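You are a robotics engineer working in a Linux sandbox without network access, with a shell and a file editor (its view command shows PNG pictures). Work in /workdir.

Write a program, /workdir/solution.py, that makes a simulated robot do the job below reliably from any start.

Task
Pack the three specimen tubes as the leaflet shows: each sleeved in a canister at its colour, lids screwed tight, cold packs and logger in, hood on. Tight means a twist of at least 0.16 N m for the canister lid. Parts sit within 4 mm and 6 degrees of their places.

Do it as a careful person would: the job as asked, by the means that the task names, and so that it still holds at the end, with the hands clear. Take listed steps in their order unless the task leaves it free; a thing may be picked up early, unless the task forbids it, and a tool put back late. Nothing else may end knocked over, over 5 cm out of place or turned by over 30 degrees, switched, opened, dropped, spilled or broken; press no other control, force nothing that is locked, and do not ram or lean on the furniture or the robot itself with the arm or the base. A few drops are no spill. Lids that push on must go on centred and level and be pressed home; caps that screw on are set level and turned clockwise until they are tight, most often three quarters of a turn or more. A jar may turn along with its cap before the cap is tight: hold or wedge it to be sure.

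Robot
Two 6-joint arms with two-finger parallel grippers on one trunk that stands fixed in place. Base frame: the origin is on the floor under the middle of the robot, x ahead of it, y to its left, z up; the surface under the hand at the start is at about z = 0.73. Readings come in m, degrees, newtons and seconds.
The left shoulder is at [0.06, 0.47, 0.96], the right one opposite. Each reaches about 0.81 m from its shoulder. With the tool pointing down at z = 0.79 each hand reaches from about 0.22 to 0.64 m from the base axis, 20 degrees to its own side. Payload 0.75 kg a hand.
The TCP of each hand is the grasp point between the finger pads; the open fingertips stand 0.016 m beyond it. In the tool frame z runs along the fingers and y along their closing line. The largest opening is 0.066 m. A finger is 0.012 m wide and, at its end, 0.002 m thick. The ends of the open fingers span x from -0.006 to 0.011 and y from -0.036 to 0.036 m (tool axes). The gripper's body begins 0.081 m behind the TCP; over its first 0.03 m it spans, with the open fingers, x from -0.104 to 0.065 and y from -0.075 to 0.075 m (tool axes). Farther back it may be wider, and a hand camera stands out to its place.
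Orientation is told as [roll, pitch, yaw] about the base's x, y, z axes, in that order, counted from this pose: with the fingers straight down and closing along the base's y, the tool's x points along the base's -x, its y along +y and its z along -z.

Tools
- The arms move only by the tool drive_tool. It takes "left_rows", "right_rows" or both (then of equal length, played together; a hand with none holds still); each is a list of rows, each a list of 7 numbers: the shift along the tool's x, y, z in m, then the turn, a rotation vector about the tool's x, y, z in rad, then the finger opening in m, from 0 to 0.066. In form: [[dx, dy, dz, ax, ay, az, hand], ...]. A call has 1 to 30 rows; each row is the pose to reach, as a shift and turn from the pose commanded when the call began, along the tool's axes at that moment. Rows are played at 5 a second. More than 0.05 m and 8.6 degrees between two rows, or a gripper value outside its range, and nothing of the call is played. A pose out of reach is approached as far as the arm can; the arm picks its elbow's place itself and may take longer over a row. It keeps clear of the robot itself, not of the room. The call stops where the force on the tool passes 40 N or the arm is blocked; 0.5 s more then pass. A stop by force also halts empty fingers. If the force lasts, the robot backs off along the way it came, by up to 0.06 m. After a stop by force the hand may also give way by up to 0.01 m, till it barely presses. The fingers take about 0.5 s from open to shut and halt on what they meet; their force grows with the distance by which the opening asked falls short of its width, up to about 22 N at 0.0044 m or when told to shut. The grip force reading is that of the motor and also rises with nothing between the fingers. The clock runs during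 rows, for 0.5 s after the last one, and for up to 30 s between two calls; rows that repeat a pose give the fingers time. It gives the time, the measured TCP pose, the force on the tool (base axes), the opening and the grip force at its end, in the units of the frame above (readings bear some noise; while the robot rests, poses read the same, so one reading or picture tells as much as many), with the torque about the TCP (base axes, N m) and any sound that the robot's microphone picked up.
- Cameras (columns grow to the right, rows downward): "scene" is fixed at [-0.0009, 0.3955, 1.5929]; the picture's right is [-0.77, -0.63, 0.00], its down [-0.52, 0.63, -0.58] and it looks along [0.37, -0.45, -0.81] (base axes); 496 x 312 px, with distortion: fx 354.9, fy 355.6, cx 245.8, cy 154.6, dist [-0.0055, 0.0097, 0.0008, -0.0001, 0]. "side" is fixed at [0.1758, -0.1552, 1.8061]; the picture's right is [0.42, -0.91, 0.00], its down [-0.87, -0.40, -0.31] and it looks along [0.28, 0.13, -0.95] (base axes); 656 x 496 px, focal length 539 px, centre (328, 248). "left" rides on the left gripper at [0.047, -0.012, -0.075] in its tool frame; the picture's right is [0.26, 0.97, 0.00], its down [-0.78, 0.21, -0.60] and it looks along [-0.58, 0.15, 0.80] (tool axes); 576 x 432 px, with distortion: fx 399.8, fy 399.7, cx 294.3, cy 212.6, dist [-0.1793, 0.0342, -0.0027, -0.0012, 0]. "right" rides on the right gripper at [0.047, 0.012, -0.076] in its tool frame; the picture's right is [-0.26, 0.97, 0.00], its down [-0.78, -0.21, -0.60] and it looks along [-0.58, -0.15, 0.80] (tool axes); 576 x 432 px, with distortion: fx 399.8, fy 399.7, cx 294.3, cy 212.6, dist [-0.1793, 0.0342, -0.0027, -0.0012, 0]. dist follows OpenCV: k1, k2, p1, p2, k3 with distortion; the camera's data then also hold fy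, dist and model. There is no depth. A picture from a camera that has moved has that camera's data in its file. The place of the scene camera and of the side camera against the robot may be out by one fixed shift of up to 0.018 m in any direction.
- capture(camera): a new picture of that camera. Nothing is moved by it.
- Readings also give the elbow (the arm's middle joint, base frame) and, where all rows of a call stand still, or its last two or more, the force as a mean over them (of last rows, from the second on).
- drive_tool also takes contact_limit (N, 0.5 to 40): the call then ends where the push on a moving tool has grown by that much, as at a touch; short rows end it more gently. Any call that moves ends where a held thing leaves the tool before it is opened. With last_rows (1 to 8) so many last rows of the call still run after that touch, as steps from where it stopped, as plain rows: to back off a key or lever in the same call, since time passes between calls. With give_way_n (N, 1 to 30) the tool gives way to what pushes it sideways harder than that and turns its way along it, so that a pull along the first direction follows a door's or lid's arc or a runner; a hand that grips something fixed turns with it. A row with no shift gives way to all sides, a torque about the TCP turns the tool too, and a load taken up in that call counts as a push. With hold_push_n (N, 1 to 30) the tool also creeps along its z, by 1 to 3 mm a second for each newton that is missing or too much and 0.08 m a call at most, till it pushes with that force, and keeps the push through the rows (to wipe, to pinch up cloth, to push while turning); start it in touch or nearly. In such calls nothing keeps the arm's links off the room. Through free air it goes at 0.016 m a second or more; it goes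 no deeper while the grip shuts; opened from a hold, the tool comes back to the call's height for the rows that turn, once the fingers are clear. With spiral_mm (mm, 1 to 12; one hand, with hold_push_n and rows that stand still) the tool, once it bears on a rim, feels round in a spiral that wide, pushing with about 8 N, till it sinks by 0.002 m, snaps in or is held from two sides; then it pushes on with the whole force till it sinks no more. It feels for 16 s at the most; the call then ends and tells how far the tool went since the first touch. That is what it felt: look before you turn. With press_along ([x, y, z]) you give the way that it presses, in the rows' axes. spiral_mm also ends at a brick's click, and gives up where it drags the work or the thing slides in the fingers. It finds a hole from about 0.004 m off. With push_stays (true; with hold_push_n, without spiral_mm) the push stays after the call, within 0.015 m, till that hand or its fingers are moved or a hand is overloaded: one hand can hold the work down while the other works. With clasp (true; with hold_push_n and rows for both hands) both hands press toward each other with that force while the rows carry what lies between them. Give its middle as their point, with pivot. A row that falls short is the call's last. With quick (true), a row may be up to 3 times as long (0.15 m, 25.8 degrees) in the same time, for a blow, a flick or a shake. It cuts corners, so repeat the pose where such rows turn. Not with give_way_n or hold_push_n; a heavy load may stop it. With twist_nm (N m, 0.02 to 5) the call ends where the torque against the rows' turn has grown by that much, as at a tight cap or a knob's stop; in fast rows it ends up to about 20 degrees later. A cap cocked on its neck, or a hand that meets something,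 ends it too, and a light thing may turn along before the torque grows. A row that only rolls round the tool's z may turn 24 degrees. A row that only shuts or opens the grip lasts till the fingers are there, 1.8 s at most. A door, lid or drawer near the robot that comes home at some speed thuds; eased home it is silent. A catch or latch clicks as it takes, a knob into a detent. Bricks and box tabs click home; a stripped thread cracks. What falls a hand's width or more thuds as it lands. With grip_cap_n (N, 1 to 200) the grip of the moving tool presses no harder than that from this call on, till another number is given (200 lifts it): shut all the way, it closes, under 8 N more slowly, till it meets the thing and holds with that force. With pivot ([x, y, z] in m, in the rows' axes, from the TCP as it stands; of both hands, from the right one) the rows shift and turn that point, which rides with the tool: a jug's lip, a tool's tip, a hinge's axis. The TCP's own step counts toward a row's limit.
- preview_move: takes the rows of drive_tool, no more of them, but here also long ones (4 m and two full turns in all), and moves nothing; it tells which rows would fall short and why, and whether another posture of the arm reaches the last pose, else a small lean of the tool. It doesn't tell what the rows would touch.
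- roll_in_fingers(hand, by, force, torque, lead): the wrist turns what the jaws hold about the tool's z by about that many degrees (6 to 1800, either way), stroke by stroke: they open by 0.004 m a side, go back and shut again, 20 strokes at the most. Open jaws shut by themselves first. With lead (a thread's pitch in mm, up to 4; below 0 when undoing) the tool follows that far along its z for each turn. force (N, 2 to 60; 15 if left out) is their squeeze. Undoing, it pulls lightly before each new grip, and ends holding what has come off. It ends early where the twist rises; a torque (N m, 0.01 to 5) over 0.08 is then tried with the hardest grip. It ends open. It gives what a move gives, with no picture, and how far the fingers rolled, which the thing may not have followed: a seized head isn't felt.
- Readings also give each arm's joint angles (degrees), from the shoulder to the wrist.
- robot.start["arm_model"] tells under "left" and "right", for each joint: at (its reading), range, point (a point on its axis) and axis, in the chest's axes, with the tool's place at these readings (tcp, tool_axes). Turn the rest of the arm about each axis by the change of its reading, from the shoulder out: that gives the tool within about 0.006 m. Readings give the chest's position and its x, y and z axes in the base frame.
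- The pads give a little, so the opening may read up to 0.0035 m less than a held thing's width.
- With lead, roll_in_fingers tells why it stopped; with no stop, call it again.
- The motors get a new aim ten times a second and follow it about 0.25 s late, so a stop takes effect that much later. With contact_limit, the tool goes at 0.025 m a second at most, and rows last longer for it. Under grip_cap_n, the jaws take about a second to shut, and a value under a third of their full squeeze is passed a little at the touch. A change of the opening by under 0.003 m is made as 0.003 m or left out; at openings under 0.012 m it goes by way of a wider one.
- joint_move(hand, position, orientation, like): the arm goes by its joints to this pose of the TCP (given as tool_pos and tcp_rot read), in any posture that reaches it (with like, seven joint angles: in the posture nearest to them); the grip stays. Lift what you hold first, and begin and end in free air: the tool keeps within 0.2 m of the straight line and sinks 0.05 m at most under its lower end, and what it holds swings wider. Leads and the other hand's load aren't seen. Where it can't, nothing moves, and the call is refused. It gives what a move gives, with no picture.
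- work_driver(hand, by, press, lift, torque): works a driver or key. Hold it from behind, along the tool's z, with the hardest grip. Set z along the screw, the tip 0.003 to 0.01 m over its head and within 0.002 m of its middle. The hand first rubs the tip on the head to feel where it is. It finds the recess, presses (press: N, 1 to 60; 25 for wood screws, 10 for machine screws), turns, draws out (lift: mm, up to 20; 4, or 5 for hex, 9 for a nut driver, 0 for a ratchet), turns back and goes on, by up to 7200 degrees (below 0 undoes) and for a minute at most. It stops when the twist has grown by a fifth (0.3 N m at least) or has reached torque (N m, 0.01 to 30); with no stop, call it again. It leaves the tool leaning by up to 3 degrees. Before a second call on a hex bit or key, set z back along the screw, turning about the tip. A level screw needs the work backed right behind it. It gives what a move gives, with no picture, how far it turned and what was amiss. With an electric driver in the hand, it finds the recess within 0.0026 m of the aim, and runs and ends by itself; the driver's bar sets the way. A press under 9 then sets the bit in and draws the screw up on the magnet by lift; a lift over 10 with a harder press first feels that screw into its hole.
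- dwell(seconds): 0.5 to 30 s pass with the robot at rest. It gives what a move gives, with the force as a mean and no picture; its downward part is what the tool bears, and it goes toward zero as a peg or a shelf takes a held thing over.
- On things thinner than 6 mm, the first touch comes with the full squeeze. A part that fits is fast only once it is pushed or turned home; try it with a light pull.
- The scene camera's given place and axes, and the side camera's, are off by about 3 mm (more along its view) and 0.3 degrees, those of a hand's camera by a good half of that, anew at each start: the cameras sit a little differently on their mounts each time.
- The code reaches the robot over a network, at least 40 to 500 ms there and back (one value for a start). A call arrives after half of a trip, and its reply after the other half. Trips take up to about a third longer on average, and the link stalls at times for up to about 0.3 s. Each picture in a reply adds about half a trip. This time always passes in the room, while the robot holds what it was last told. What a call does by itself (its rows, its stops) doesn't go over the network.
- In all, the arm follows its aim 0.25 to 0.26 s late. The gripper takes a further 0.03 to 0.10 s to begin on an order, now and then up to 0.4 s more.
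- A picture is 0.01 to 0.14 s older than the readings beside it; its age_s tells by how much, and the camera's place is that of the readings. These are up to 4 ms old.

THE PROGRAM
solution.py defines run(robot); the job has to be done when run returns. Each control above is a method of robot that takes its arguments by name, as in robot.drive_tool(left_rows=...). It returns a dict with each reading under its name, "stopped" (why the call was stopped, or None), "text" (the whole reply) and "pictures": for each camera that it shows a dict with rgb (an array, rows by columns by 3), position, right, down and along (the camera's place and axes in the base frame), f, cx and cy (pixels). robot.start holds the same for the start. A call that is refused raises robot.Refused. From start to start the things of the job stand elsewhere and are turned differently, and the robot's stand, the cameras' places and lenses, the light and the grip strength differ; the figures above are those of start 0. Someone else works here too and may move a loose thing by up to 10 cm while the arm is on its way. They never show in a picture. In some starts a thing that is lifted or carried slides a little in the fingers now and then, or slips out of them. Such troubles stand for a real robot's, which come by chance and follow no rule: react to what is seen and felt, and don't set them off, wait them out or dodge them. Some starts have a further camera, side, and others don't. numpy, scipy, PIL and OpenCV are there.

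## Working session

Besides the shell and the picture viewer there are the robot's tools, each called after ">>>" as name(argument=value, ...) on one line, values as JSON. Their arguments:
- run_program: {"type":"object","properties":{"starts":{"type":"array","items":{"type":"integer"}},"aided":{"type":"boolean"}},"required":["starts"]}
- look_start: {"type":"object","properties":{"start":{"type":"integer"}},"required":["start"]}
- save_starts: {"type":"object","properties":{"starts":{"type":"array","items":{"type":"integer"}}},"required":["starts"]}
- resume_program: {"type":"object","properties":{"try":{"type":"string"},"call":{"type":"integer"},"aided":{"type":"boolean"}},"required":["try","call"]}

Start 0 reads:
clock: 0.0
left_tool_pos: [0.3693, 0.3379, 1.0715]
left_tcp_rot: [0.3, 0.8, 0.0]
left_wrist_force: [0.2, -0.4, -0.7]
left_moment: [-0.02, -0.02, 0.02]
left_width: 0.066
left_grip_force: 0.1
left_joint angles: [23.1, -3.8, 0.0, 92.3, 0.1, 92.4, 23.0]
left_elbow: [0.0961, 0.4551, 1.2629]
right_tool_pos: [0.3466, -0.0603, 0.9613]
right_tcp_rot: [-0.9, 0.6, 0.3]
right_wrist_force: [0.6, 0.3, 0.5]
right_moment: [0.02, -0.01, 0.02]
right_width: 0.066
right_grip_force: 0.1
right_joint angles: [55.0, 30.8, 0.0, 64.1, 0.0, 86.1, 54.7]
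right_elbow: [0.177, -0.3022, 1.1872]
chest position: [0.0, -0.0001, 0.96]
chest axes: [[1.0, 0.0, 0.0], [0.0, 1.0, 0.0], [0.0, 0.0, 1.0]]
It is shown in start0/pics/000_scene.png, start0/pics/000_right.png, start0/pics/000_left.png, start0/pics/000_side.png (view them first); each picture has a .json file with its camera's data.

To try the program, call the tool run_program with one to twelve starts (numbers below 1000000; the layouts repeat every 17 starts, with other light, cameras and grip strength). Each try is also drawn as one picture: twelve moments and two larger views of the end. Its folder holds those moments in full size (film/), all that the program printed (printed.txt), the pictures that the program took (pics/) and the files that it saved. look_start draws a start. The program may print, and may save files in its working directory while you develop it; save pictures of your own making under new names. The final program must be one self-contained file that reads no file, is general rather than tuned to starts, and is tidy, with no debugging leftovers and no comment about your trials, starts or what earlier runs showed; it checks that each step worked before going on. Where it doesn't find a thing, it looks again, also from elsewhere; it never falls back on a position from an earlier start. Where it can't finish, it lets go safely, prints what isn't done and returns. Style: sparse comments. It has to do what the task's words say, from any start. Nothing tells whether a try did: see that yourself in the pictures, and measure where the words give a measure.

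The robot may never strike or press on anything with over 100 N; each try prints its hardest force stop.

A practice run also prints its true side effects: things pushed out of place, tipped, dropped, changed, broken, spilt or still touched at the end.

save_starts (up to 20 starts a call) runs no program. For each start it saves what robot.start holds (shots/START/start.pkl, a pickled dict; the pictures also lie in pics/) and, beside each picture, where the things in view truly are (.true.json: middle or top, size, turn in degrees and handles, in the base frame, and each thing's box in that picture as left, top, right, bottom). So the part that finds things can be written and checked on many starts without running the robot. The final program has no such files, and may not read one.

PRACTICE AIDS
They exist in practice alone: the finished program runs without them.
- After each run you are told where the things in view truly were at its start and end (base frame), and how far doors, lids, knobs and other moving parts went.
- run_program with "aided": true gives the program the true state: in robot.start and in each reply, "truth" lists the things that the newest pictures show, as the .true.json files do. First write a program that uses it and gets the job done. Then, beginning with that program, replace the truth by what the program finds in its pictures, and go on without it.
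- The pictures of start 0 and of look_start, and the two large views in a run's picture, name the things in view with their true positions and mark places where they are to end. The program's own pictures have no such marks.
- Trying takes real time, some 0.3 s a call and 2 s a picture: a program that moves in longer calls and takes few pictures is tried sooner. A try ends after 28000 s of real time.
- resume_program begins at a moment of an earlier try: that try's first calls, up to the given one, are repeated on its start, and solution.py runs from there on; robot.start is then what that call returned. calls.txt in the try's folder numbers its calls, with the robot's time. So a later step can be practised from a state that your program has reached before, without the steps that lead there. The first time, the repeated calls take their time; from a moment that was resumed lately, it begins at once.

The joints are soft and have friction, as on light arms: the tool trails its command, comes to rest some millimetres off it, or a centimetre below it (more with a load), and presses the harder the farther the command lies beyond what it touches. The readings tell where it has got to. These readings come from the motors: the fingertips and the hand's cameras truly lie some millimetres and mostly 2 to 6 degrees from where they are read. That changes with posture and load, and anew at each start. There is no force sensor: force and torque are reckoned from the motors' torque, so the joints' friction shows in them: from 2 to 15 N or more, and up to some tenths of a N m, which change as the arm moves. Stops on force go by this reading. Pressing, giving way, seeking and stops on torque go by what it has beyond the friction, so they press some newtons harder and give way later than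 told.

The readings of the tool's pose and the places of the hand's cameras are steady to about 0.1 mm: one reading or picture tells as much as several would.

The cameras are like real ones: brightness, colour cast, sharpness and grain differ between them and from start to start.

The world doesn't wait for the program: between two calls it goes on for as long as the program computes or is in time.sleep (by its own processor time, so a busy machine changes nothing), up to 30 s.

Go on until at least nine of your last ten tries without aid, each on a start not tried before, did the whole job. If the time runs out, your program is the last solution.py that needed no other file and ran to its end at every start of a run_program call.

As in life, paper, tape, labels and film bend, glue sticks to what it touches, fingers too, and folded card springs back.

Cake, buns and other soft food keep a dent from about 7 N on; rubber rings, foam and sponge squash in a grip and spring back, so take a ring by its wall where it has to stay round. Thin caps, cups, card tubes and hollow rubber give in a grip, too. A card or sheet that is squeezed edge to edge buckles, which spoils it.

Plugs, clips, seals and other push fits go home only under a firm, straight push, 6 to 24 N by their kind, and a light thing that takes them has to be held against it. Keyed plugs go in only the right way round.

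```bash
cd /workdir; ls -laR . | head -50; nproc; free -g; python3 -c "import cv2, numpy, scipy; print(cv2.__version__, numpy.__version__, scipy.__version__)"; python3 --version
```

```text
.:
total 16
drwxr-xr-x  4 agent agent 4096 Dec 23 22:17 .
drwxr-xr-x 22 root  root  4096 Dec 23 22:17 ..
drwxr-xr-x  2 agent agent 4096 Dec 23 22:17 pics
drwxr-xr-x  3 agent agent 4096 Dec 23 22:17 start0

./pics:
total 8
drwxr-xr-x 2 agent agent 4096 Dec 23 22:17 .
drwxr-xr-x 4 agent agent 4096 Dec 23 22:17 ..

./start0:
total 12
drwxr-xr-x 3 agent agent 4096 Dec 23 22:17 .
drwxr-xr-x 4 agent agent 4096 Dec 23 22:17 ..
drwxr-xr-x 2 agent agent 4096 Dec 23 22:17 pics

./start0/pics:
total 1400
drwxr-xr-x 2 agent agent   4096 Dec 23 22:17 .
drwxr-xr-x 3 agent agent   4096 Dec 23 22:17 ..
-rw-r--r-- 1 agent agent    277 Jan  1  1970 000_left.json
-rw-r--r-- 1 agent agent 369776 Jan  1  1970 000_left.png
-rw-r--r-- 1 agent agent    281 Jan  1  1970 000_right.json
-rw-r--r-- 1 agent agent 306478 Jan  1  1970 000_right.png
-rw-r--r-- 1 agent agent    279 Jan  1  1970 000_scene.json
-rw-r--r-- 1 agent agent 252330 Jan  1  1970 000_scene.png
-rw-r--r-- 1 agent agent    199 Jan  1  1970 000_side.json
-rw-r--r-- 1 agent agent 473440 Jan  1  1970 000_side.png
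2
               total        used        free      shared  buff/cache   available
Mem:               3           0           3           0           0           3
Swap:              0           0           0
4.12.0 2.3.5 1.16.1
Python 3.13.15
```

View /workdir/start0/pics/000_scene.png

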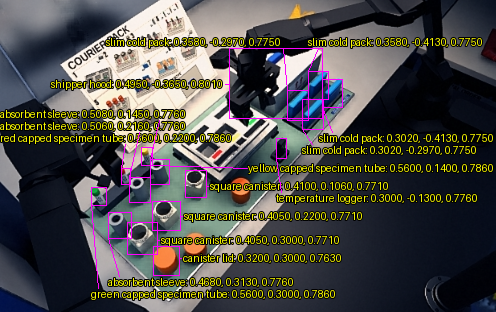

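View /workdir/start0/pics/000_side.png

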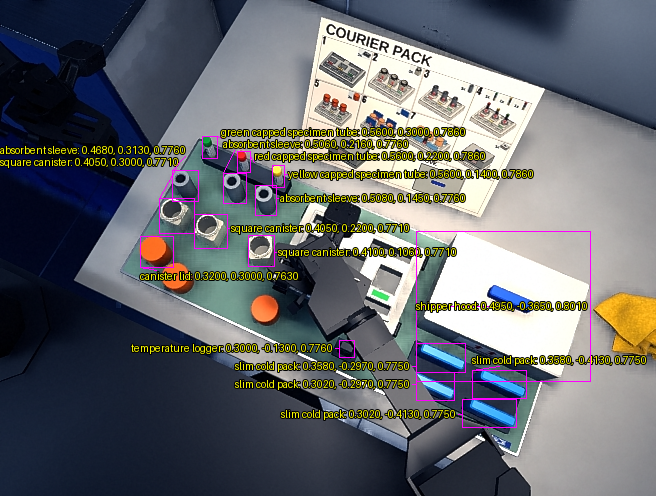

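View /workdir/start0/pics/000_left.png

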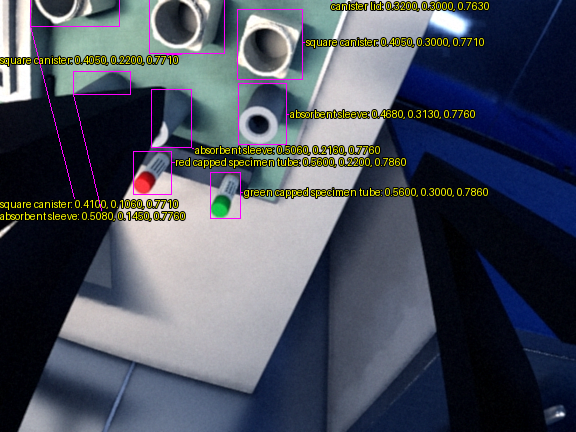

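View /workdir/start0/pics/000_right.png

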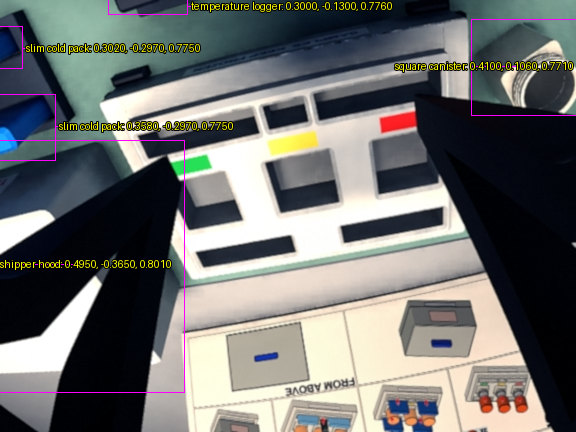

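>>> save_starts(starts=[0,1,2,3,4,5,6,7,8,9,10,11,12,13,14,15,16])

```text
shots/0: start.pkl, pics/000_scene.true.json, pics/000_right.true.json, pics/000_left.true.json, pics/000_side.true.json
shots/1: start.pkl, pics/000_scene.true.json, pics/000_right.true.json, pics/000_left.true.json, pics/000_side.true.json
shots/2: start.pkl, pics/000_scene.true.json, pics/000_right.true.json, pics/000_left.true.json, pics/000_side.true.json
shots/3: start.pkl, pics/000_scene.true.json, pics/000_right.true.json, pics/000_left.true.json, pics/000_side.true.json
shots/4: start.pkl, pics/000_scene.true.json, pics/000_right.true.json, pics/000_left.true.json, pics/000_side.true.json
shots/5: start.pkl, pics/000_scene.true.json, pics/000_right.true.json, pics/000_left.true.json, pics/000_side.true.json
shots/6: start.pkl, pics/000_scene.true.json, pics/000_right.true.json, pics/000_left.true.json, pics/000_side.true.json
shots/7: start.pkl, pics/000_scene.true.json, pics/000_right.true.json, pics/000_left.true.json, pics/000_side.true.json
shots/8: start.pkl, pics/000_scene.true.json, pics/000_right.true.json, pics/000_left.true.json, pics/000_side.true.json
shots/9: start.pkl, pics/000_scene.true.json, pics/000_right.true.json, pics/000_left.true.json, pics/000_side.true.json
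shots/10: start.pkl, pics/000_scene.true.json, pics/000_right.true.json, pics/000_left.true.json, pics/000_side.true.json
shots/11: start.pkl, pics/000_scene.true.json, pics/000_right.true.json, pics/000_left.true.json, pics/000_side.true.json
shots/12: start.pkl, pics/000_scene.true.json, pics/000_right.true.json, pics/000_left.true.json, pics/000_side.true.json
shots/13: start.pkl, pics/000_scene.true.json, pics/000_right.true.json, pics/000_left.true.json, pics/000_side.true.json
shots/14: start.pkl, pics/000_scene.true.json, pics/000_right.true.json, pics/000_left.true.json, pics/000_side.true.json
shots/15: start.pkl, pics/000_scene.true.json, pics/000_right.true.json, pics/000_left.true.json, pics/000_side.true.json
shots/16: start.pkl, pics/000_scene.true.json, pics/000_right.true.json, pics/000_left.true.json, pics/000_side.true.json
```

```bash
cd /workdir; cat start0/pics/*.json
```

```text
{"position": [0.3232, 0.3249, 1.1477], "right": [-0.2562, 0.9666, 0.0094], "down": [0.7843, 0.2021, 0.5866], "along": [0.565, 0.1576, -0.8099], "f": 399.8, "cx": 294.3, "cy": 212.6, "fy": 399.7, "dist": [-0.1793, 0.0342, -0.0027, -0.0012, 0], "model": "radial", "age_s": 0.045}{"position": [0.3005, -0.0475, 1.0367], "right": [0.2501, 0.9681, -0.0167], "down": [0.7836, -0.1923, 0.5909], "along": [0.5688, -0.1609, -0.8066], "f": 399.8, "cx": 294.3, "cy": 212.6, "fy": 399.7, "dist": [-0.1793, 0.0342, -0.0027, -0.0012, 0], "model": "radial", "age_s": 0.039}{"position": [-0.0009, 0.3955, 1.5929], "right": [-0.7739, -0.6333, 0.0], "down": [-0.5151, 0.6295, -0.5817], "along": [0.3684, -0.4502, -0.8134], "f": 354.9, "cx": 245.8, "cy": 154.6, "fy": 355.6, "dist": [-0.0055, 0.0097, 0.0008, -0.0001, 0], "model": "radial", "age_s": 0.058}{"position": [0.1758, -0.1552, 1.8061], "right":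 [0.4154, -0.9096, 0.0], "down": [-0.8659, -0.3954, -0.3063], "along": [0.2787, 0.1272, -0.9519], "f": 538.8, "cx": 328.0, "cy": 248.0, "age_s": 0.043}
```

```bash
cd /workdir; ls shots shots/0 shots/0/pics; cat shots/0/pics/000_side.true.json; echo; python3 -c "
import pickle
d=pickle.load(open('shots/0/start.pkl','rb'))
for k,v in d.items():
    if k!='pictures': print(k,':',v)
for k,v in d['pictures'].items(): print(k,{a:(b.shape if hasattr(b,'shape') and a=='rgb' else b) for a,b in v.items()})
"
```

```text
shots:
0
1
10
11
12
13
14
15
16
2
3
4
5
6
7
8
9

shots/0:
pics
start.pkl

shots/0/pics:
000_left.json
000_left.png
000_left.true.json
000_right.json
000_right.png
000_right.true.json
000_scene.json
000_scene.png
000_scene.true.json
000_side.json
000_side.png
000_side.true.json
{"time_s": 0.0, "things": [{"name": "square canister", "centre": [0.405, 0.3, 0.771], "size": [0.046, 0.046, 0.066], "yaw": -90.0, "tilt": 0, "foot_top_z": [0.738, 0.804], "box": [159, 198, 194, 233]}, {"name": "absorbent sleeve", "centre": [0.468, 0.313, 0.776], "size": [0.036, 0.036, 0.076], "yaw": -30.0, "tilt": 0, "foot_top_z": [0.738, 0.814], "box": [172, 170, 198, 201]}, {"name": "red capped specimen tube", "centre": [0.56, 0.22, 0.786], "size": [0.018, 0.018, 0.088], "yaw": -90.0, "tilt": 0, "foot_top_z": [0.742, 0.83], "box": [237, 151, 250, 172]}, {"name": "square canister", "centre": [0.405, 0.22, 0.771], "size": [0.046, 0.046, 0.066], "yaw": -90.0, "tilt": 0, "foot_top_z": [0.738, 0.804], "box": [194, 214, 227, 248]}, {"name": "absorbent sleeve", "centre": [0.506, 0.216, 0.776], "size": [0.036, 0.036, 0.076], "yaw": 169.0, "tilt": 0, "foot_top_z": [0.738, 0.814], "box": [223, 173, 246, 203]}, {"name": "yellow capped specimen tube", "centre": [0.56, 0.14, 0.786], "size": [0.018,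 0.018, 0.088], "yaw": -90.0, "tilt": 0, "foot_top_z": [0.742, 0.83], "box": [272, 165, 284, 187]}, {"name": "square canister", "centre": [0.41, 0.106, 0.771], "size": [0.046, 0.046, 0.066], "yaw": 117.0, "tilt": 0, "foot_top_z": [0.738, 0.804], "box": [248, 235, 274, 266]}, {"name": "absorbent sleeve", "centre": [0.508, 0.145, 0.776], "size": [0.036, 0.036, 0.076], "yaw": -124.0, "tilt": 0, "foot_top_z": [0.738, 0.814], "box": [255, 185, 276, 215]}, {"name": "green capped specimen tube", "centre": [0.56, 0.3, 0.786], "size": [0.018, 0.018, 0.088], "yaw": -90.0, "tilt": 0, "foot_top_z": [0.742, 0.83], "box": [202, 136, 217, 158]}, {"name": "slim cold pack", "centre": [0.302, -0.413, 0.775], "size": [0.083, 0.018, 0.066], "yaw": -90.0, "tilt": 0, "foot_top_z": [0.742, 0.808], "box": [462, 399, 516, 427]}, {"name": "slim cold pack", "centre": [0.302, -0.297, 0.775], "size": [0.083, 0.018, 0.066], "yaw": -90.0, "tilt": 0, "foot_top_z": [0.742, 0.808], "box": [416, 372, 454, 400]}, {"name": "slim cold pack", "centre": [0.358, -0.413, 0.775], "size": [0.083, 0.018, 0.066], "yaw": -90.0, "tilt": 0, "foot_top_z": [0.742, 0.808], "box": [472, 370, 526, 398]}, {"name": "slim cold pack", "centre": [0.358, -0.297, 0.775], "size": [0.083, 0.018, 0.066], "yaw": -90.0, "tilt": 0, "foot_top_z": [0.742, 0.808], "box": [416, 343, 465, 372]}, {"name": "temperature logger", "centre": [0.3, -0.13, 0.776], "size": [0.026, 0.016, 0.068], "yaw": -90.0, "tilt": 0, "foot_top_z": [0.742, 0.81], "box": [339, 340, 354, 357]}, {"name": "shipper hood", "centre": [0.495, -0.365, 0.801], "size": [0.26, 0.186, 0.126], "yaw": -90.0, "tilt": 0, "foot_top_z": [0.738, 0.864], "box": [416, 231, 590, 381]}, {"name": "canister lid", "centre": [0.32, 0.3, 0.763], "size": [0.052, 0.052, 0.05], "yaw": -90.0, "tilt":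 0, "foot_top_z": [0.738, 0.788], "box": [140, 236, 173, 267]}]}
stopped : None
text : clock: 0.0
left_tool_pos: [0.3693, 0.3379, 1.0715]
left_tcp_rot: [0.3, 0.8, 0.0]
left_wrist_force: [0.2, -0.4, -0.7]
left_moment: [-0.02, -0.02, 0.02]
left_width: 0.066
left_grip_force: 0.1
left_joint angles: [23.1, -3.8, 0.0, 92.3, 0.1, 92.4, 23.0]
left_elbow: [0.0961, 0.4551, 1.2629]
right_tool_pos: [0.3466, -0.0603, 0.9613]
right_tcp_rot: [-0.9, 0.6, 0.3]
right_wrist_force: [0.6, 0.3, 0.5]
right_moment: [0.02, -0.01, 0.02]
right_width: 0.066
right_grip_force: 0.1
right_joint angles: [55.0, 30.8, 0.0, 64.1, 0.0, 86.1, 54.7]
right_elbow: [0.177, -0.3022, 1.1872]
chest position: [0.0, -0.0001, 0.96]
chest axes: [[1.0, 0.0, 0.0], [0.0, 1.0, 0.0], [0.0, 0.0, 1.0]]
clock : 0.0
left_tool_pos : [0.3693, 0.3379, 1.0715]
left_tcp_rot : [0.3, 0.8, 0.0]
left_wrist_force : [0.2, -0.4, -0.7]
left_moment : [-0.02, -0.02, 0.02]
left_width : 0.066
left_grip_force : 0.1
left_joint angles : [23.1, -3.8, 0.0, 92.3, 0.1, 92.4, 23.0]
left_elbow : [0.0961, 0.4551, 1.2629]
right_tool_pos : [0.3466, -0.0603, 0.9613]
right_tcp_rot : [-0.9, 0.6, 0.3]
right_wrist_force : [0.6, 0.3, 0.5]
right_moment : [0.02, -0.01, 0.02]
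right_width : 0.066
right_grip_force : 0.1
right_joint angles : [55.0, 30.8, 0.0, 64.1, 0.0, 86.1, 54.7]
right_elbow : [0.177, -0.3022, 1.1872]
chest position : [0.0, -0.0001, 0.96]
chest axes : [[1.0, 0.0, 0.0], [0.0, 1.0, 0.0], [0.0, 0.0, 1.0]]
arm_model : {'left': {'at': [23.07, -3.83, 0.0, 92.32, 0.08, 92.37, 22.98], 'range': [[-175.0, 175.0], [-104.0, 70.0], [0.0, 0.0], [2.0, 178.0], [-175.0, 175.0], [-105.0, 126.0], [-175.0, 175.0]], 'point': [[0.06, 0.47, -0.048], [0.06, 0.47, 0.0], [0.06, 0.47, 0.0], [0.0962, 0.4546, 0.3033], [0.2802, 0.3762, 0.3086], [0.3721, 0.3371, 0.3112], [0.3706, 0.3375, 0.2065]], 'axis': [[0.0, 0.0, -1.0], [0.3919, 0.92, 0.0], [0.0, 0.0, 0.0], [0.3919, 0.92, 0.0], [-0.9197, 0.3917, -0.0264], [0.3919, 0.92, -0.0014], [0.0144, -0.0046, 0.9999]], 'slides': [False, False, False, False, False, False, False], 'tcp': [0.3693, 0.338, 0.1115], 'tool_axes': [[-0.9999, 0.0008, 0.0136], [0.0008, 1.0, 0.0046], [-0.0136, 0.0046, -0.9999]]}, 'right': {'at': [55.02, 30.85, 0.0, 64.1, 0.01, 86.13, 54.69], 'range': [[-175.0, 175.0], [-104.0, 70.0], [0.0, 0.0], [2.0, 178.0], [-175.0, 175.0], [-105.0, 126.0], [-175.0, 175.0]], 'point': [[0.06, -0.47, -0.0481], [0.06, -0.47, 0.0], [0.06, -0.47, 0.0], [0.1775, -0.3021, 0.227], [0.2917, -0.1388, 0.2098], [0.3488, -0.0572, 0.2012], [0.3477, -0.0588, 0.0964]], 'axis': [[0.0, 0.0, 1.0], [-0.8194, 0.5732, 0.0], [0.0, 0.0, 0.0], [-0.8194, 0.5732, 0.0], [0.5711, 0.8163, -0.0862], [-0.8194, 0.5733, 0.0002], [-0.011, -0.0153, -0.9998]], 'slides': [False, False, False, False, False, False, False], 'tcp': [0.3467, -0.0602, 0.0014], 'tool_axes': [[-0.9999, -0.0049, 0.0103], [-0.0051, 0.9999, -0.0153], [-0.0102, -0.0153, -0.9998]]}}
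scene {'position': array([-9.0000e-04,  3.9550e-01,  1.5929e+00]), 'right': array([-0.7739, -0.6333,  0.    ]), 'down': array([-0.5151,  0.6295, -0.5817]), 'along': array([ 0.3684, -0.4502, -0.8134]), 'f': 354.9, 'cx': 245.8, 'cy': 154.6, 'fy': 355.6, 'dist': array([-0.0055,  0.0097,  0.0008, -0.0001,  0.    ]), 'model': 'radial', 'age_s': 0.058, 'rgb': (312, 496, 3)}
right {'position': array([ 0.3005, -0.0475,  1.0367]), 'right': array([ 0.2501,  0.9681, -0.0167]), 'down': array([ 0.7836, -0.1923,  0.5909]), 'along': array([ 0.5688, -0.1609, -0.8066]), 'f': 399.8, 'cx': 294.3, 'cy': 212.6, 'fy': 399.7, 'dist': array([-0.1793,  0.0342, -0.0027, -0.0012,  0.    ]), 'model': 'radial', 'age_s': 0.039, 'rgb': (432, 576, 3)}
left {'position': array([0.3232, 0.3249, 1.1477]), 'right': array([-0.2562,  0.9666,  0.0094]), 'down': array([0.7843, 0.2021, 0.5866]), 'along': array([ 0.565 ,  0.1576, -0.8099]), 'f': 399.8, 'cx': 294.3, 'cy': 212.6, 'fy': 399.7, 'dist': array([-0.1793,  0.0342, -0.0027, -0.0012,  0.    ]), 'model': 'radial', 'age_s': 0.045, 'rgb': (432, 576, 3)}
side {'position': array([ 0.1758, -0.1552,  1.8061]), 'right': array([ 0.4154, -0.9096,  0.    ]), 'down': array([-0.8659, -0.3954, -0.3063]), 'along': array([ 0.2787,  0.1272, -0.9519]), 'f': 538.8, 'cx': 328.0, 'cy': 248.0, 'age_s': 0.043, 'rgb': (496, 656, 3)}
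```

```bash
cd /workdir; mkdir -p v; cat > up.py <<'E'
import sys,cv2
f,out=sys.argv[1:3]; s=float(sys.argv[3]); im=cv2.imread(f)
if len(sys.argv)>4:
    a,b,c,d=map(int,sys.argv[4:8]); im=im[b:d,a:c]
cv2.imwrite(out,cv2.resize(im,None,fx=s,fy=s,interpolation=cv2.INTER_CUBIC))
E
python3 up.py shots/0/pics/000_side.png v/a.png 2.2 60 0 656 496; python3 up.py shots/0/pics/000_scene.png v/b.png 2.6
python3 - <<'E'
import json,glob,pickle
for s in range(17):
    T={}
    for f in glob.glob(f'shots/{s}/pics/*.true.json'):
        for t in json.load(open(f))['things']:
            T[(t['name'],tuple(t['centre']))]=t
    d=pickle.load(open(f'shots/{s}/start.pkl','rb'))
    print('== start',s,list(d['pictures']),d['left_tool_pos'],d['right_tool_pos'],d['chest position'], d['pictures']['scene']['position'], d['pictures'].get('side',{}).get('position'))
    if s<4:
      for k in sorted(T): print('  ',k,T[k]['yaw'],T[k]['size'])
E
```

```text
== start 0 ['scene', 'right', 'left', 'side'] [0.3693, 0.3379, 1.0715] [0.3466, -0.0603, 0.9613] [0.0, -0.0001, 0.96] [-9.0000e-04  3.9550e-01  1.5929e+00] [ 0.1758 -0.1552  1.8061]
   ('absorbent sleeve', (0.468, 0.313, 0.776)) -30.0 [0.036, 0.036, 0.076]
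   ('absorbent sleeve', (0.506, 0.216, 0.776)) 169.0 [0.036, 0.036, 0.076]
   ('absorbent sleeve', (0.508, 0.145, 0.776)) -124.0 [0.036, 0.036, 0.076]
   ('canister lid', (0.32, 0.3, 0.763)) -90.0 [0.052, 0.052, 0.05]
   ('green capped specimen tube', (0.56, 0.3, 0.786)) -90.0 [0.018, 0.018, 0.088]
   ('red capped specimen tube', (0.56, 0.22, 0.786)) -90.0 [0.018, 0.018, 0.088]
   ('shipper hood', (0.495, -0.365, 0.801)) -90.0 [0.26, 0.186, 0.126]
   ('slim cold pack', (0.302, -0.413, 0.775)) -90.0 [0.083, 0.018, 0.066]
   ('slim cold pack', (0.302, -0.297, 0.775)) -90.0 [0.083, 0.018, 0.066]
   ('slim cold pack', (0.358, -0.413, 0.775)) -90.0 [0.083, 0.018, 0.066]
   ('slim cold pack', (0.358, -0.297, 0.775)) -90.0 [0.083, 0.018, 0.066]
   ('square canister', (0.405, 0.22, 0.771)) -90.0 [0.046, 0.046, 0.066]
   ('square canister', (0.405, 0.3, 0.771)) -90.0 [0.046, 0.046, 0.066]
   ('square canister', (0.41, 0.106, 0.771)) 117.0 [0.046, 0.046, 0.066]
   ('temperature logger', (0.3, -0.13, 0.776)) -90.0 [0.026, 0.016, 0.068]
   ('yellow capped specimen tube', (0.56, 0.14, 0.786)) -90.0 [0.018, 0.018, 0.088]
== start 1 ['scene', 'right', 'left', 'side'] [0.3548, 0.2209, 1.0474] [0.345, -0.0664, 0.962] [-0.0001, -0.0, 0.9599] [-0.064  -1.1054  1.5989] [ 0.0573 -0.4784  2.1144]
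   ('absorbent sleeve', (0.535, 0.25, 0.776)) -90.0 [0.036, 0.036, 0.076]
   ('absorbent sleeve', (0.552, 0.057, 0.776)) -161.0 [0.036, 0.036, 0.076]
   ('absorbent sleeve', (0.553, 0.168, 0.776)) 4.0 [0.036, 0.036, 0.076]
   ('canister lid', (0.403, 0.325, 0.76)) -33.0 [0.052, 0.052, 0.05]
   ('green capped specimen tube', (0.61, 0.25, 0.786)) -90.0 [0.018, 0.018, 0.088]
   ('red capped specimen tube', (0.61, 0.17, 0.786)) -90.0 [0.018, 0.018, 0.088]
   ('shipper hood', (0.545, -0.415, 0.801)) -90.0 [0.26, 0.186, 0.126]
   ('slim cold pack', (0.27, -0.537, 0.739)) -92.0 [0.083, 0.018, 0.066]
   ('slim cold pack', (0.352, -0.347, 0.775)) -90.0 [0.083, 0.018, 0.066]
   ('slim cold pack', (0.408, -0.463, 0.775)) -90.0 [0.083, 0.018, 0.066]
   ('slim cold pack', (0.408, -0.347, 0.775)) -90.0 [0.083, 0.018, 0.066]
   ('square canister', (0.455, 0.17, 0.771)) -90.0 [0.046, 0.046, 0.066]
   ('square canister', (0.464, 0.087, 0.771)) 100.0 [0.046, 0.046, 0.066]
   ('square canister', (0.5, 0.329, 0.767)) 108.0 [0.046, 0.046, 0.066]
   ('temperature logger', (0.35, -0.18, 0.776)) -90.0 [0.026, 0.016, 0.068]
   ('yellow capped specimen tube', (0.61, 0.09, 0.786)) -90.0 [0.018, 0.018, 0.088]
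== start 2 ['scene', 'right', 'left', 'side'] [0.3761, 0.2573, 1.0695] [0.3468, -0.0608, 1.0301] [0.0001, 0.0001, 0.9601] [ 0.0511 -0.8401  1.4491] [ 0.1474 -0.0331  1.8121]
   ('absorbent sleeve', (0.524, 0.282, 0.776)) 12.0 [0.036, 0.036, 0.076]
   ('absorbent sleeve', (0.535, 0.17, 0.776)) -90.0 [0.036, 0.036, 0.076]
   ('absorbent sleeve', (0.56, 0.055, 0.776)) 43.0 [0.036, 0.036, 0.076]
   ('canister lid', (0.371, 0.282, 0.763)) 151.0 [0.052, 0.052, 0.05]
   ('green capped specimen tube', (0.61, 0.25, 0.786)) -90.0 [0.018, 0.018, 0.088]
   ('red capped specimen tube', (0.61, 0.17, 0.786)) -90.0 [0.018, 0.018, 0.088]
   ('shipper hood', (0.545, -0.415, 0.801)) -90.0 [0.26, 0.186, 0.126]
   ('slim cold pack', (0.348, -0.599, 0.739)) -3.0 [0.083, 0.018, 0.066]
   ('slim cold pack', (0.352, -0.347, 0.775)) -90.0 [0.083, 0.018, 0.066]
   ('slim cold pack', (0.408, -0.463, 0.775)) -90.0 [0.083, 0.018, 0.066]
   ('slim cold pack', (0.408, -0.347, 0.775)) -90.0 [0.083, 0.018, 0.066]
   ('square canister', (0.455, 0.17, 0.771)) -90.0 [0.046, 0.046, 0.066]
   ('square canister', (0.455, 0.25, 0.771)) -90.0 [0.046, 0.046, 0.066]
   ('square canister', (0.471, 0.058, 0.771)) 119.0 [0.046, 0.046, 0.066]
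   ('temperature logger', (0.35, -0.18, 0.776)) -90.0 [0.026, 0.016, 0.068]
   ('yellow capped specimen tube', (0.61, 0.09, 0.786)) -90.0 [0.018, 0.018, 0.088]
== start 3 ['scene', 'right', 'left', 'side'] [0.3513, 0.2261, 1.0264] [0.2792, -0.0699, 1.0867] [-0.0, -0.0001, 0.9601] [ 0.5214 -1.0165  1.9121] [ 0.2304 -0.1285  1.8876]
   ('absorbent sleeve', (0.505, 0.216, 0.776)) -25.0 [0.036, 0.036, 0.076]
   ('absorbent sleeve', (0.535, 0.09, 0.776)) -90.0 [0.036, 0.036, 0.076]
   ('absorbent sleeve', (0.562, 0.362, 0.747)) 177.0 [0.036, 0.036, 0.076]
   ('canister lid', (0.329, 0.273, 0.763)) 132.0 [0.052, 0.052, 0.05]
   ('green capped specimen tube', (0.61, 0.25, 0.786)) -90.0 [0.018, 0.018, 0.088]
   ('red capped specimen tube', (0.61, 0.17, 0.786)) -90.0 [0.018, 0.018, 0.088]
   ('shipper hood', (0.545, -0.415, 0.801)) -90.0 [0.26, 0.186, 0.126]
   ('slim cold pack', (0.352, -0.347, 0.775)) -90.0 [0.083, 0.018, 0.066]
   ('slim cold pack', (0.408, -0.463, 0.775)) -90.0 [0.083, 0.018, 0.066]
   ('slim cold pack', (0.408, -0.347, 0.775)) -90.0 [0.083, 0.018, 0.066]
   ('slim cold pack', (0.409, -0.598, 0.739)) -157.0 [0.083, 0.018, 0.066]
   ('square canister', (0.437, 0.205, 0.771)) -72.0 [0.046, 0.046, 0.066]
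   ('square canister', (0.457, 0.123, 0.771)) 124.0 [0.046, 0.046, 0.066]
   ('square canister', (0.461, 0.318, 0.769)) 161.0 [0.046, 0.046, 0.066]
   ('temperature logger', (0.35, -0.18, 0.776)) -90.0 [0.026, 0.016, 0.068]
   ('yellow capped specimen tube', (0.61, 0.09, 0.786)) -90.0 [0.018, 0.018, 0.088]
== start 4 ['scene', 'right', 'left', 'side'] [0.4335, 0.3703, 1.0533] [0.343, -0.0786, 1.0125] [0.0001, 0.0001, 0.9601] [ 0.4936 -0.7214  1.5649] [0.2882 0.0753 1.8541]
== start 5 ['scene', 'right', 'left', 'side'] [0.3502, 0.3071, 1.0383] [0.347, -0.0574, 0.9612] [-0.0001, 0.0001, 0.96] [0.0605 0.7024 1.9025] [-0.0459 -0.1749  2.1315]
== start 6 ['scene', 'right', 'left', 'side'] [0.3417, 0.2409, 1.0883] [0.3412, -0.0864, 0.9979] [-0.0001, 0.0001, 0.96] [0.7731 0.4645 1.6159] [-0.1143 -1.1258  2.2095]
== start 7 ['scene', 'right', 'left', 'side'] [0.3839, 0.3556, 1.0026] [0.3524, 0.0, 0.986] [0.0001, -0.0, 0.96] [ 0.9183 -0.1768  1.6812] [ 0.2561 -0.2451  1.7873]
== start 8 ['scene', 'right', 'left', 'side'] [0.3037, 0.3744, 1.0233] [0.2887, 0.0137, 1.0365] [-0.0, 0.0, 0.9601] [0.5168 0.8823 1.3907] [0.0888 0.0772 2.1515]
== start 9 ['scene', 'right', 'left', 'side'] [0.4488, 0.349, 1.0471] [0.3494, -0.0414, 0.9614] [0.0, 0.0002, 0.9601] [ 0.1946 -0.754   1.4942] [ 0.2317 -0.2206  1.8126]
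== start 10 ['scene', 'right', 'left', 'side'] [0.4113, 0.4098, 0.9954] [0.3501, -0.039, 1.0063] [0.0001, 0.0001, 0.9599] [ 0.5965 -0.6517  1.5752] [0.1936 0.0063 1.8211]
== start 11 ['scene', 'right', 'left', 'side'] [0.3509, 0.2849, 1.0847] [0.2838, -0.0519, 1.0418] [-0.0002, 0.0001, 0.96] [ 0.2476 -0.7846  1.4704] [ 0.1048 -0.2984  2.1234]
== start 12 ['scene', 'right', 'left', 'side'] [0.3573, 0.3341, 1.0096] [0.3521, -0.006, 0.9606] [0.0001, -0.0, 0.9601] [ 0.7668 -0.5088  1.6925] [ 0.1818 -1.0207  2.2796]
== start 13 ['scene', 'right', 'left', 'side'] [0.4451, 0.2911, 0.9978] [0.2821, -0.0617, 1.0845] [0.0, 0.0, 0.9599] [ 0.319  -0.8264  1.4436] [ 0.2038 -0.1921  1.811 ]
== start 14 ['scene', 'right', 'left', 'side'] [0.3926, 0.4059, 1.0853] [0.3513, -0.0234, 0.9612] [0.0001, 0.0001, 0.9599] [0.0134 0.387  1.6742] [ 0.2646 -0.3156  1.8354]
== start 15 ['scene', 'right', 'left', 'side'] [0.3713, 0.3154, 0.9847] [0.3504, -0.0387, 1.0152] [-0.0, -0.0001, 0.9599] [0.1295 0.8661 1.7999] [ 0.2821 -0.062   1.8752]
== start 16 ['scene', 'right', 'left', 'side'] [0.3354, 0.3274, 1.0876] [0.3494, -0.0409, 0.9615] [-0.0001, -0.0002, 0.96] [ 0.7486 -0.5974  1.5802] [ 0.3348 -0.0719  1.8139]
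```

View /workdir/v/a.png

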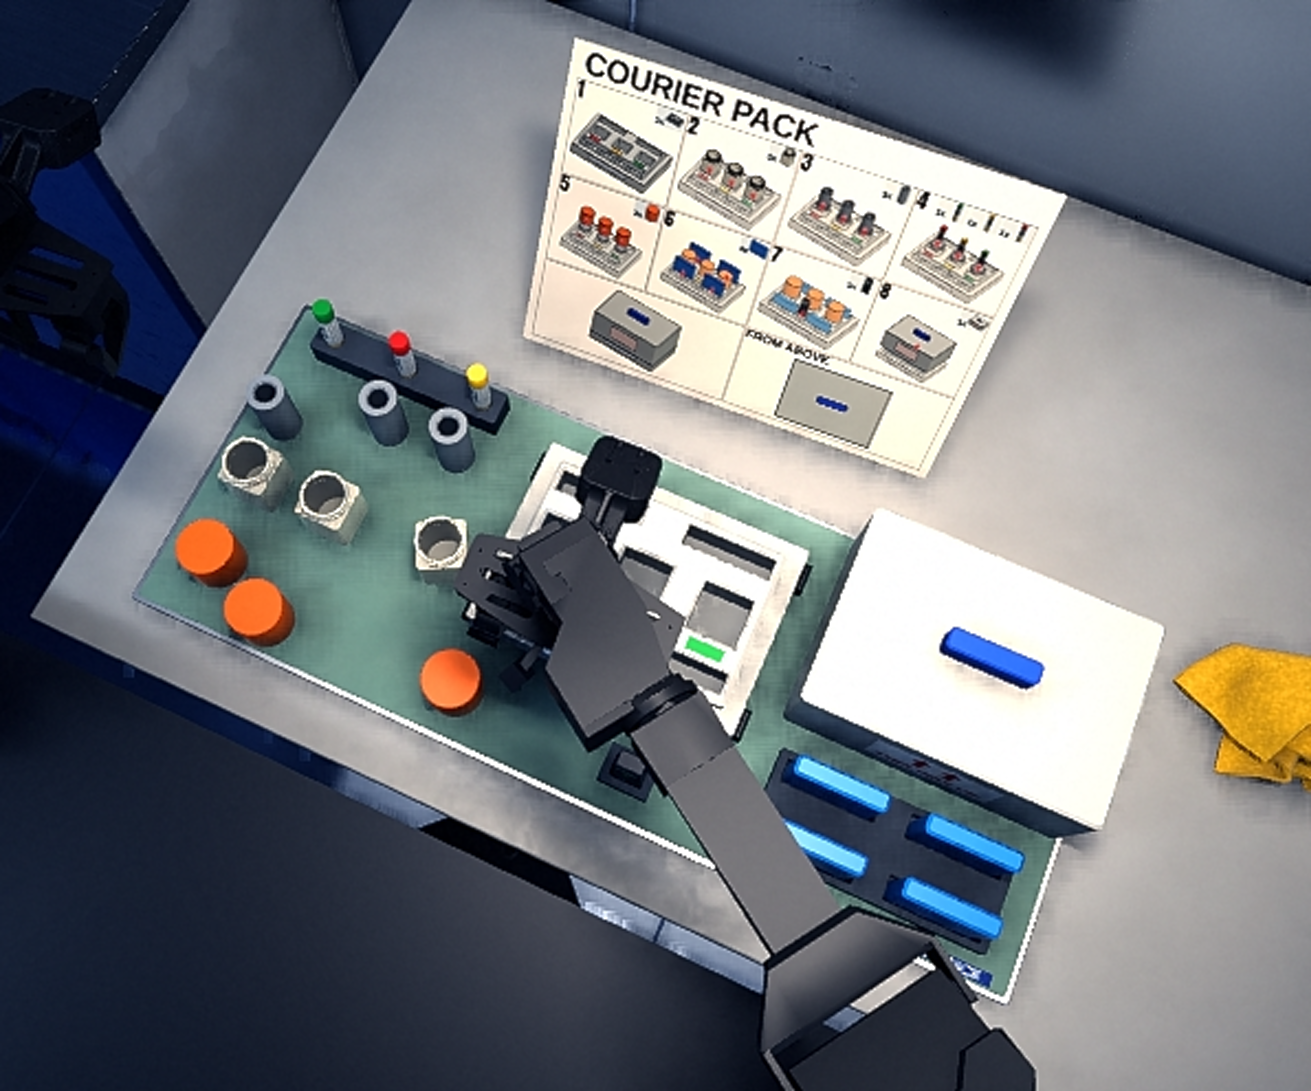

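View /workdir/v/b.png

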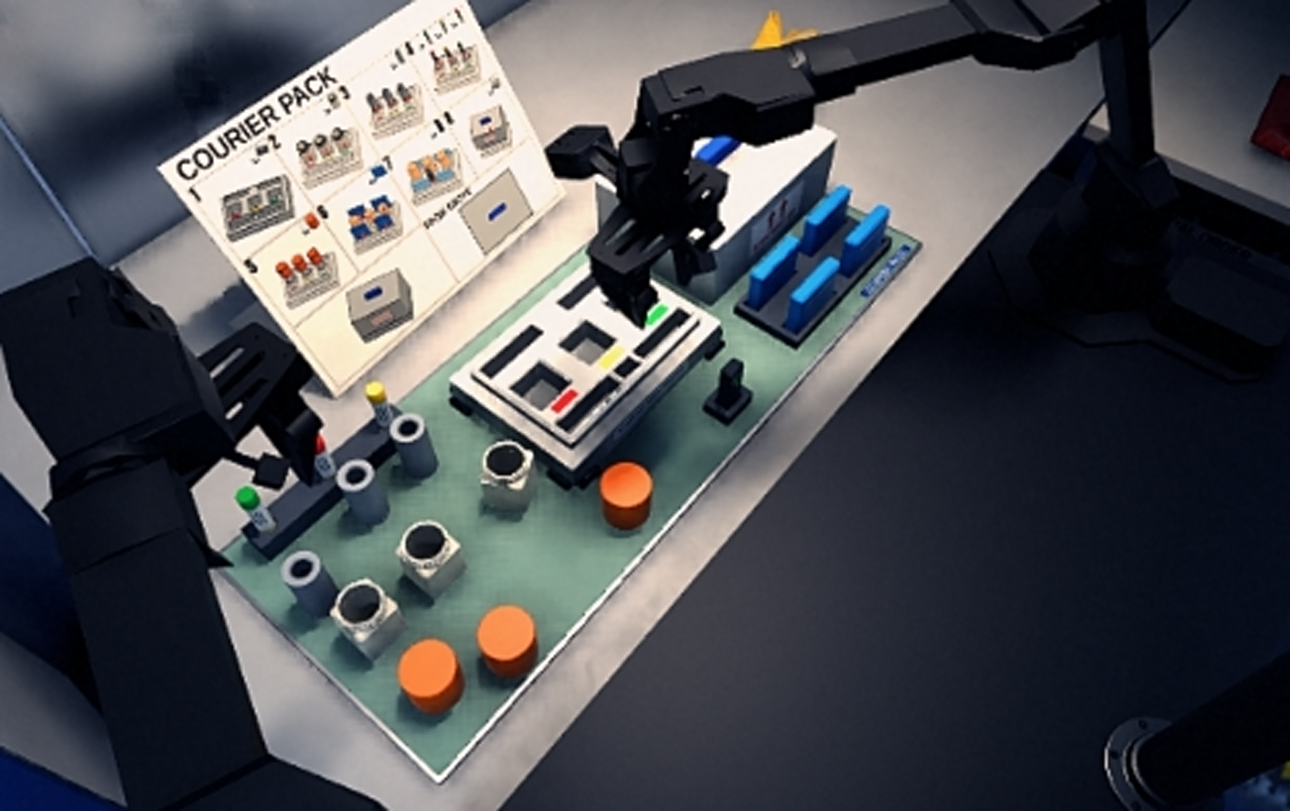

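```bash
cd /workdir; python3 - <<'E'
import json,glob,pickle,cv2,numpy as np
for s in range(17):
    T={}
    for f in glob.glob(f'shots/{s}/pics/*.true.json'):
        for t in json.load(open(f))['things']:
            T[(t['name'],tuple(t['centre']))]=t
    print('== start',s)
    for k in sorted(T):
        t=T[k]
        print('  ',k[0][-14:],k[1],t['yaw'],t['tilt'],t['foot_top_z'] if t['tilt'] else '', {a:b for a,b in t.items() if a not in('name','centre','size','yaw','tilt','foot_top_z','box')} or '') if (t['tilt'] or 'hood' in k[0] or 'lid' in k[0] or 'logger' in k[0] or 'tube' in k[0] and (t['yaw']!=-90 or 'green' in k[0])) else None
def P(d,p):
    q=np.array(p)-d['position']; z=q@d['along']; return d['cx']+d['f']*(q@d['right'])/z, d['cy']+d['f']*(q@d['down'])/z
def ortho(d,z=0.74,res=0.0016):
    X,Y=np.meshgrid(np.arange(0.85,0.15,-res),np.arange(0.55,-0.75,-res),indexing='ij')
    q=np.stack([X,Y,np.full_like(X,z)],-1)-d['position']; zz=q@d['along']
    return cv2.remap(d['rgb'][...,::-1].copy(),(d['cx']+d['f']*(q@d['right'])/zz).astype('f4'),(d['cy']+d['f']*(q@d['down'])/zz).astype('f4'),cv2.INTER_CUBIC)
ims=[]
for s in range(17):
    d=pickle.load(open(f'shots/{s}/start.pkl','rb'))
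    im=ortho(d['pictures']['side']); cv2.putText(im,str(s),(10,30),0,1,(0,255,255),2); ims.append(im)
ims.append(ims[0]*0)
for k in range(3):
    cv2.imwrite(f'v/o{k}.png',np.vstack([np.hstack(ims[6*k+2*i:6*k+2*i+2]) for i in range(3)]))
E
```

```text
== start 0
   canister lid (0.32, 0.3, 0.763) -90.0 0  
    specimen tube (0.56, 0.3, 0.786) -90.0 0  
   shipper hood (0.495, -0.365, 0.801) -90.0 0  
   erature logger (0.3, -0.13, 0.776) -90.0 0  
== start 1
   canister lid (0.403, 0.325, 0.76) -33.0 11 [0.728, 0.791] 
    specimen tube (0.61, 0.25, 0.786) -90.0 0  
   shipper hood (0.545, -0.415, 0.801) -90.0 0  
   slim cold pack (0.27, -0.537, 0.739) -92.0 90 [0.73, 0.748] 
   quare canister (0.5, 0.329, 0.767) 108.0 11 [0.729, 0.805] 
   erature logger (0.35, -0.18, 0.776) -90.0 0  
== start 2
   canister lid (0.371, 0.282, 0.763) 151.0 0  
    specimen tube (0.61, 0.25, 0.786) -90.0 0  
   shipper hood (0.545, -0.415, 0.801) -90.0 0  
   slim cold pack (0.348, -0.599, 0.739) -3.0 90 [0.73, 0.748] 
   erature logger (0.35, -0.18, 0.776) -90.0 0  
== start 3
   sorbent sleeve (0.562, 0.362, 0.747) 177.0 90 [0.722, 0.772] 
   canister lid (0.329, 0.273, 0.763) 132.0 0  
    specimen tube (0.61, 0.25, 0.786) -90.0 0  
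   shipper hood (0.545, -0.415, 0.801) -90.0 0  
   slim cold pack (0.409, -0.598, 0.739) -157.0 90 [0.73, 0.748] 
   quare canister (0.461, 0.318, 0.769) 161.0 16 [0.729, 0.809] 
   erature logger (0.35, -0.18, 0.776) -90.0 0  
== start 4
   sorbent sleeve (0.497, 0.405, 0.747) -1.0 90 [0.725, 0.769] 
   canister lid (0.314, 0.308, 0.763) -45.0 0  
    specimen tube (0.61, 0.3, 0.786) -90.0 0  
   shipper hood (0.545, -0.365, 0.801) -90.0 0  
   erature logger (0.35, -0.13, 0.776) -90.0 0  
== start 5
   canister lid (0.323, 0.364, 0.763) 1.0 0  
    specimen tube (0.61, 0.35, 0.786) -90.0 0  
   shipper hood (0.574, -0.327, 0.801) -89.0 0  
   slim cold pack (0.272, -0.341, 0.739) -90.0 90 [0.73, 0.748] 
   slim cold pack (0.394, -0.497, 0.739) 14.0 90 [0.73, 0.748] 
   erature logger (0.35, -0.08, 0.776) -90.0 0  
== start 6
   canister lid (0.317, 0.325, 0.759) -129.0 10 [0.728, 0.79] 
    specimen tube (0.61, 0.25, 0.786) -90.0 0  
   shipper hood (0.545, -0.415, 0.801) -90.0 0  
   slim cold pack (0.343, -0.588, 0.739) 177.0 90 [0.73, 0.748] 
   erature logger (0.35, -0.18, 0.776) -90.0 0  
== start 7
   canister lid (0.323, 0.391, 0.763) -161.0 0  
    specimen tube (0.61, 0.4, 0.786) -90.0 0  
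   shipper hood (0.545, -0.265, 0.801) -90.0 0  
   erature logger (0.35, -0.03, 0.776) -90.0 0  
== start 8
   sorbent sleeve (0.518, 0.503, 0.747) 175.0 90 [0.725, 0.769] 
   canister lid (0.36, 0.417, 0.763) 160.0 0  
    specimen tube (0.61, 0.4, 0.786) -90.0 0  
   shipper hood (0.545, -0.265, 0.801) -90.0 0  
   slim cold pack (0.27, -0.185, 0.739) 94.0 90 [0.73, 0.748] 
   erature logger (0.35, -0.03, 0.776) -90.0 0  
== start 9
   canister lid (0.349, 0.327, 0.763) -141.0 0  
    specimen tube (0.61, 0.3, 0.786) -90.0 0  
   shipper hood (0.545, -0.365, 0.801) -90.0 0  
   slim cold pack (0.264, -0.432, 0.739) 76.0 90 [0.73, 0.748] 
   erature logger (0.35, -0.13, 0.776) -90.0 0  
== start 10
   canister lid (0.348, 0.359, 0.763) 56.0 0  
    specimen tube (0.61, 0.35, 0.786) -90.0 0  
   shipper hood (0.545, -0.315, 0.801) -90.0 0  
   erature logger (0.35, -0.08, 0.776) -90.0 0  
== start 11
   canister lid (0.363, 0.29, 0.763) 80.0 0  
    specimen tube (0.66, 0.3, 0.786) -90.0 0  
   shipper hood (0.595, -0.365, 0.801) -90.0 0  
   erature logger (0.4, -0.13, 0.776) -90.0 0  
== start 12
   sorbent sleeve (0.593, 0.502, 0.748) -3.0 90 [0.725, 0.77] 
   canister lid (0.375, 0.432, 0.763) 22.0 0  
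    specimen tube (0.61, 0.4, 0.786) -90.0 0  
   shipper hood (0.545, -0.265, 0.801) -90.0 0  
   slim cold pack (0.377, -0.447, 0.739) 28.0 90 [0.73, 0.748] 
   erature logger (0.35, -0.03, 0.776) -90.0 0  
== start 13
   canister lid (0.353, 0.3, 0.763) 159.0 0  
    specimen tube (0.61, 0.3, 0.786) -90.0 0  
   shipper hood (0.545, -0.365, 0.801) -90.0 0  
   erature logger (0.35, -0.13, 0.776) -90.0 0  
== start 14
   canister lid (0.366, 0.416, 0.761) 171.0 16 [0.729, 0.794] 
    specimen tube (0.61, 0.35, 0.786) -90.0 0  
   shipper hood (0.545, -0.315, 0.801) -90.0 0  
   slim cold pack (0.32, -0.494, 0.742) 135.0 93 [0.73, 0.755] 
   erature logger (0.35, -0.08, 0.776) -90.0 0  
== start 15
   canister lid (0.369, 0.391, 0.763) -108.0 2 [0.736, 0.789] 
    specimen tube (0.66, 0.35, 0.786) -90.0 0  
   shipper hood (0.595, -0.315, 0.801) -90.0 0  
   slim cold pack (0.376, -0.495, 0.742) 145.0 97 [0.73, 0.755] 
   erature logger (0.4, -0.08, 0.776) -90.0 0  
== start 16
   canister lid (0.42, 0.35, 0.763) -90.0 0  
    specimen tube (0.66, 0.35, 0.786) -90.0 0  
   shipper hood (0.595, -0.315, 0.801) -90.0 0  
   erature logger (0.4, -0.08, 0.776) -90.0 0  
```

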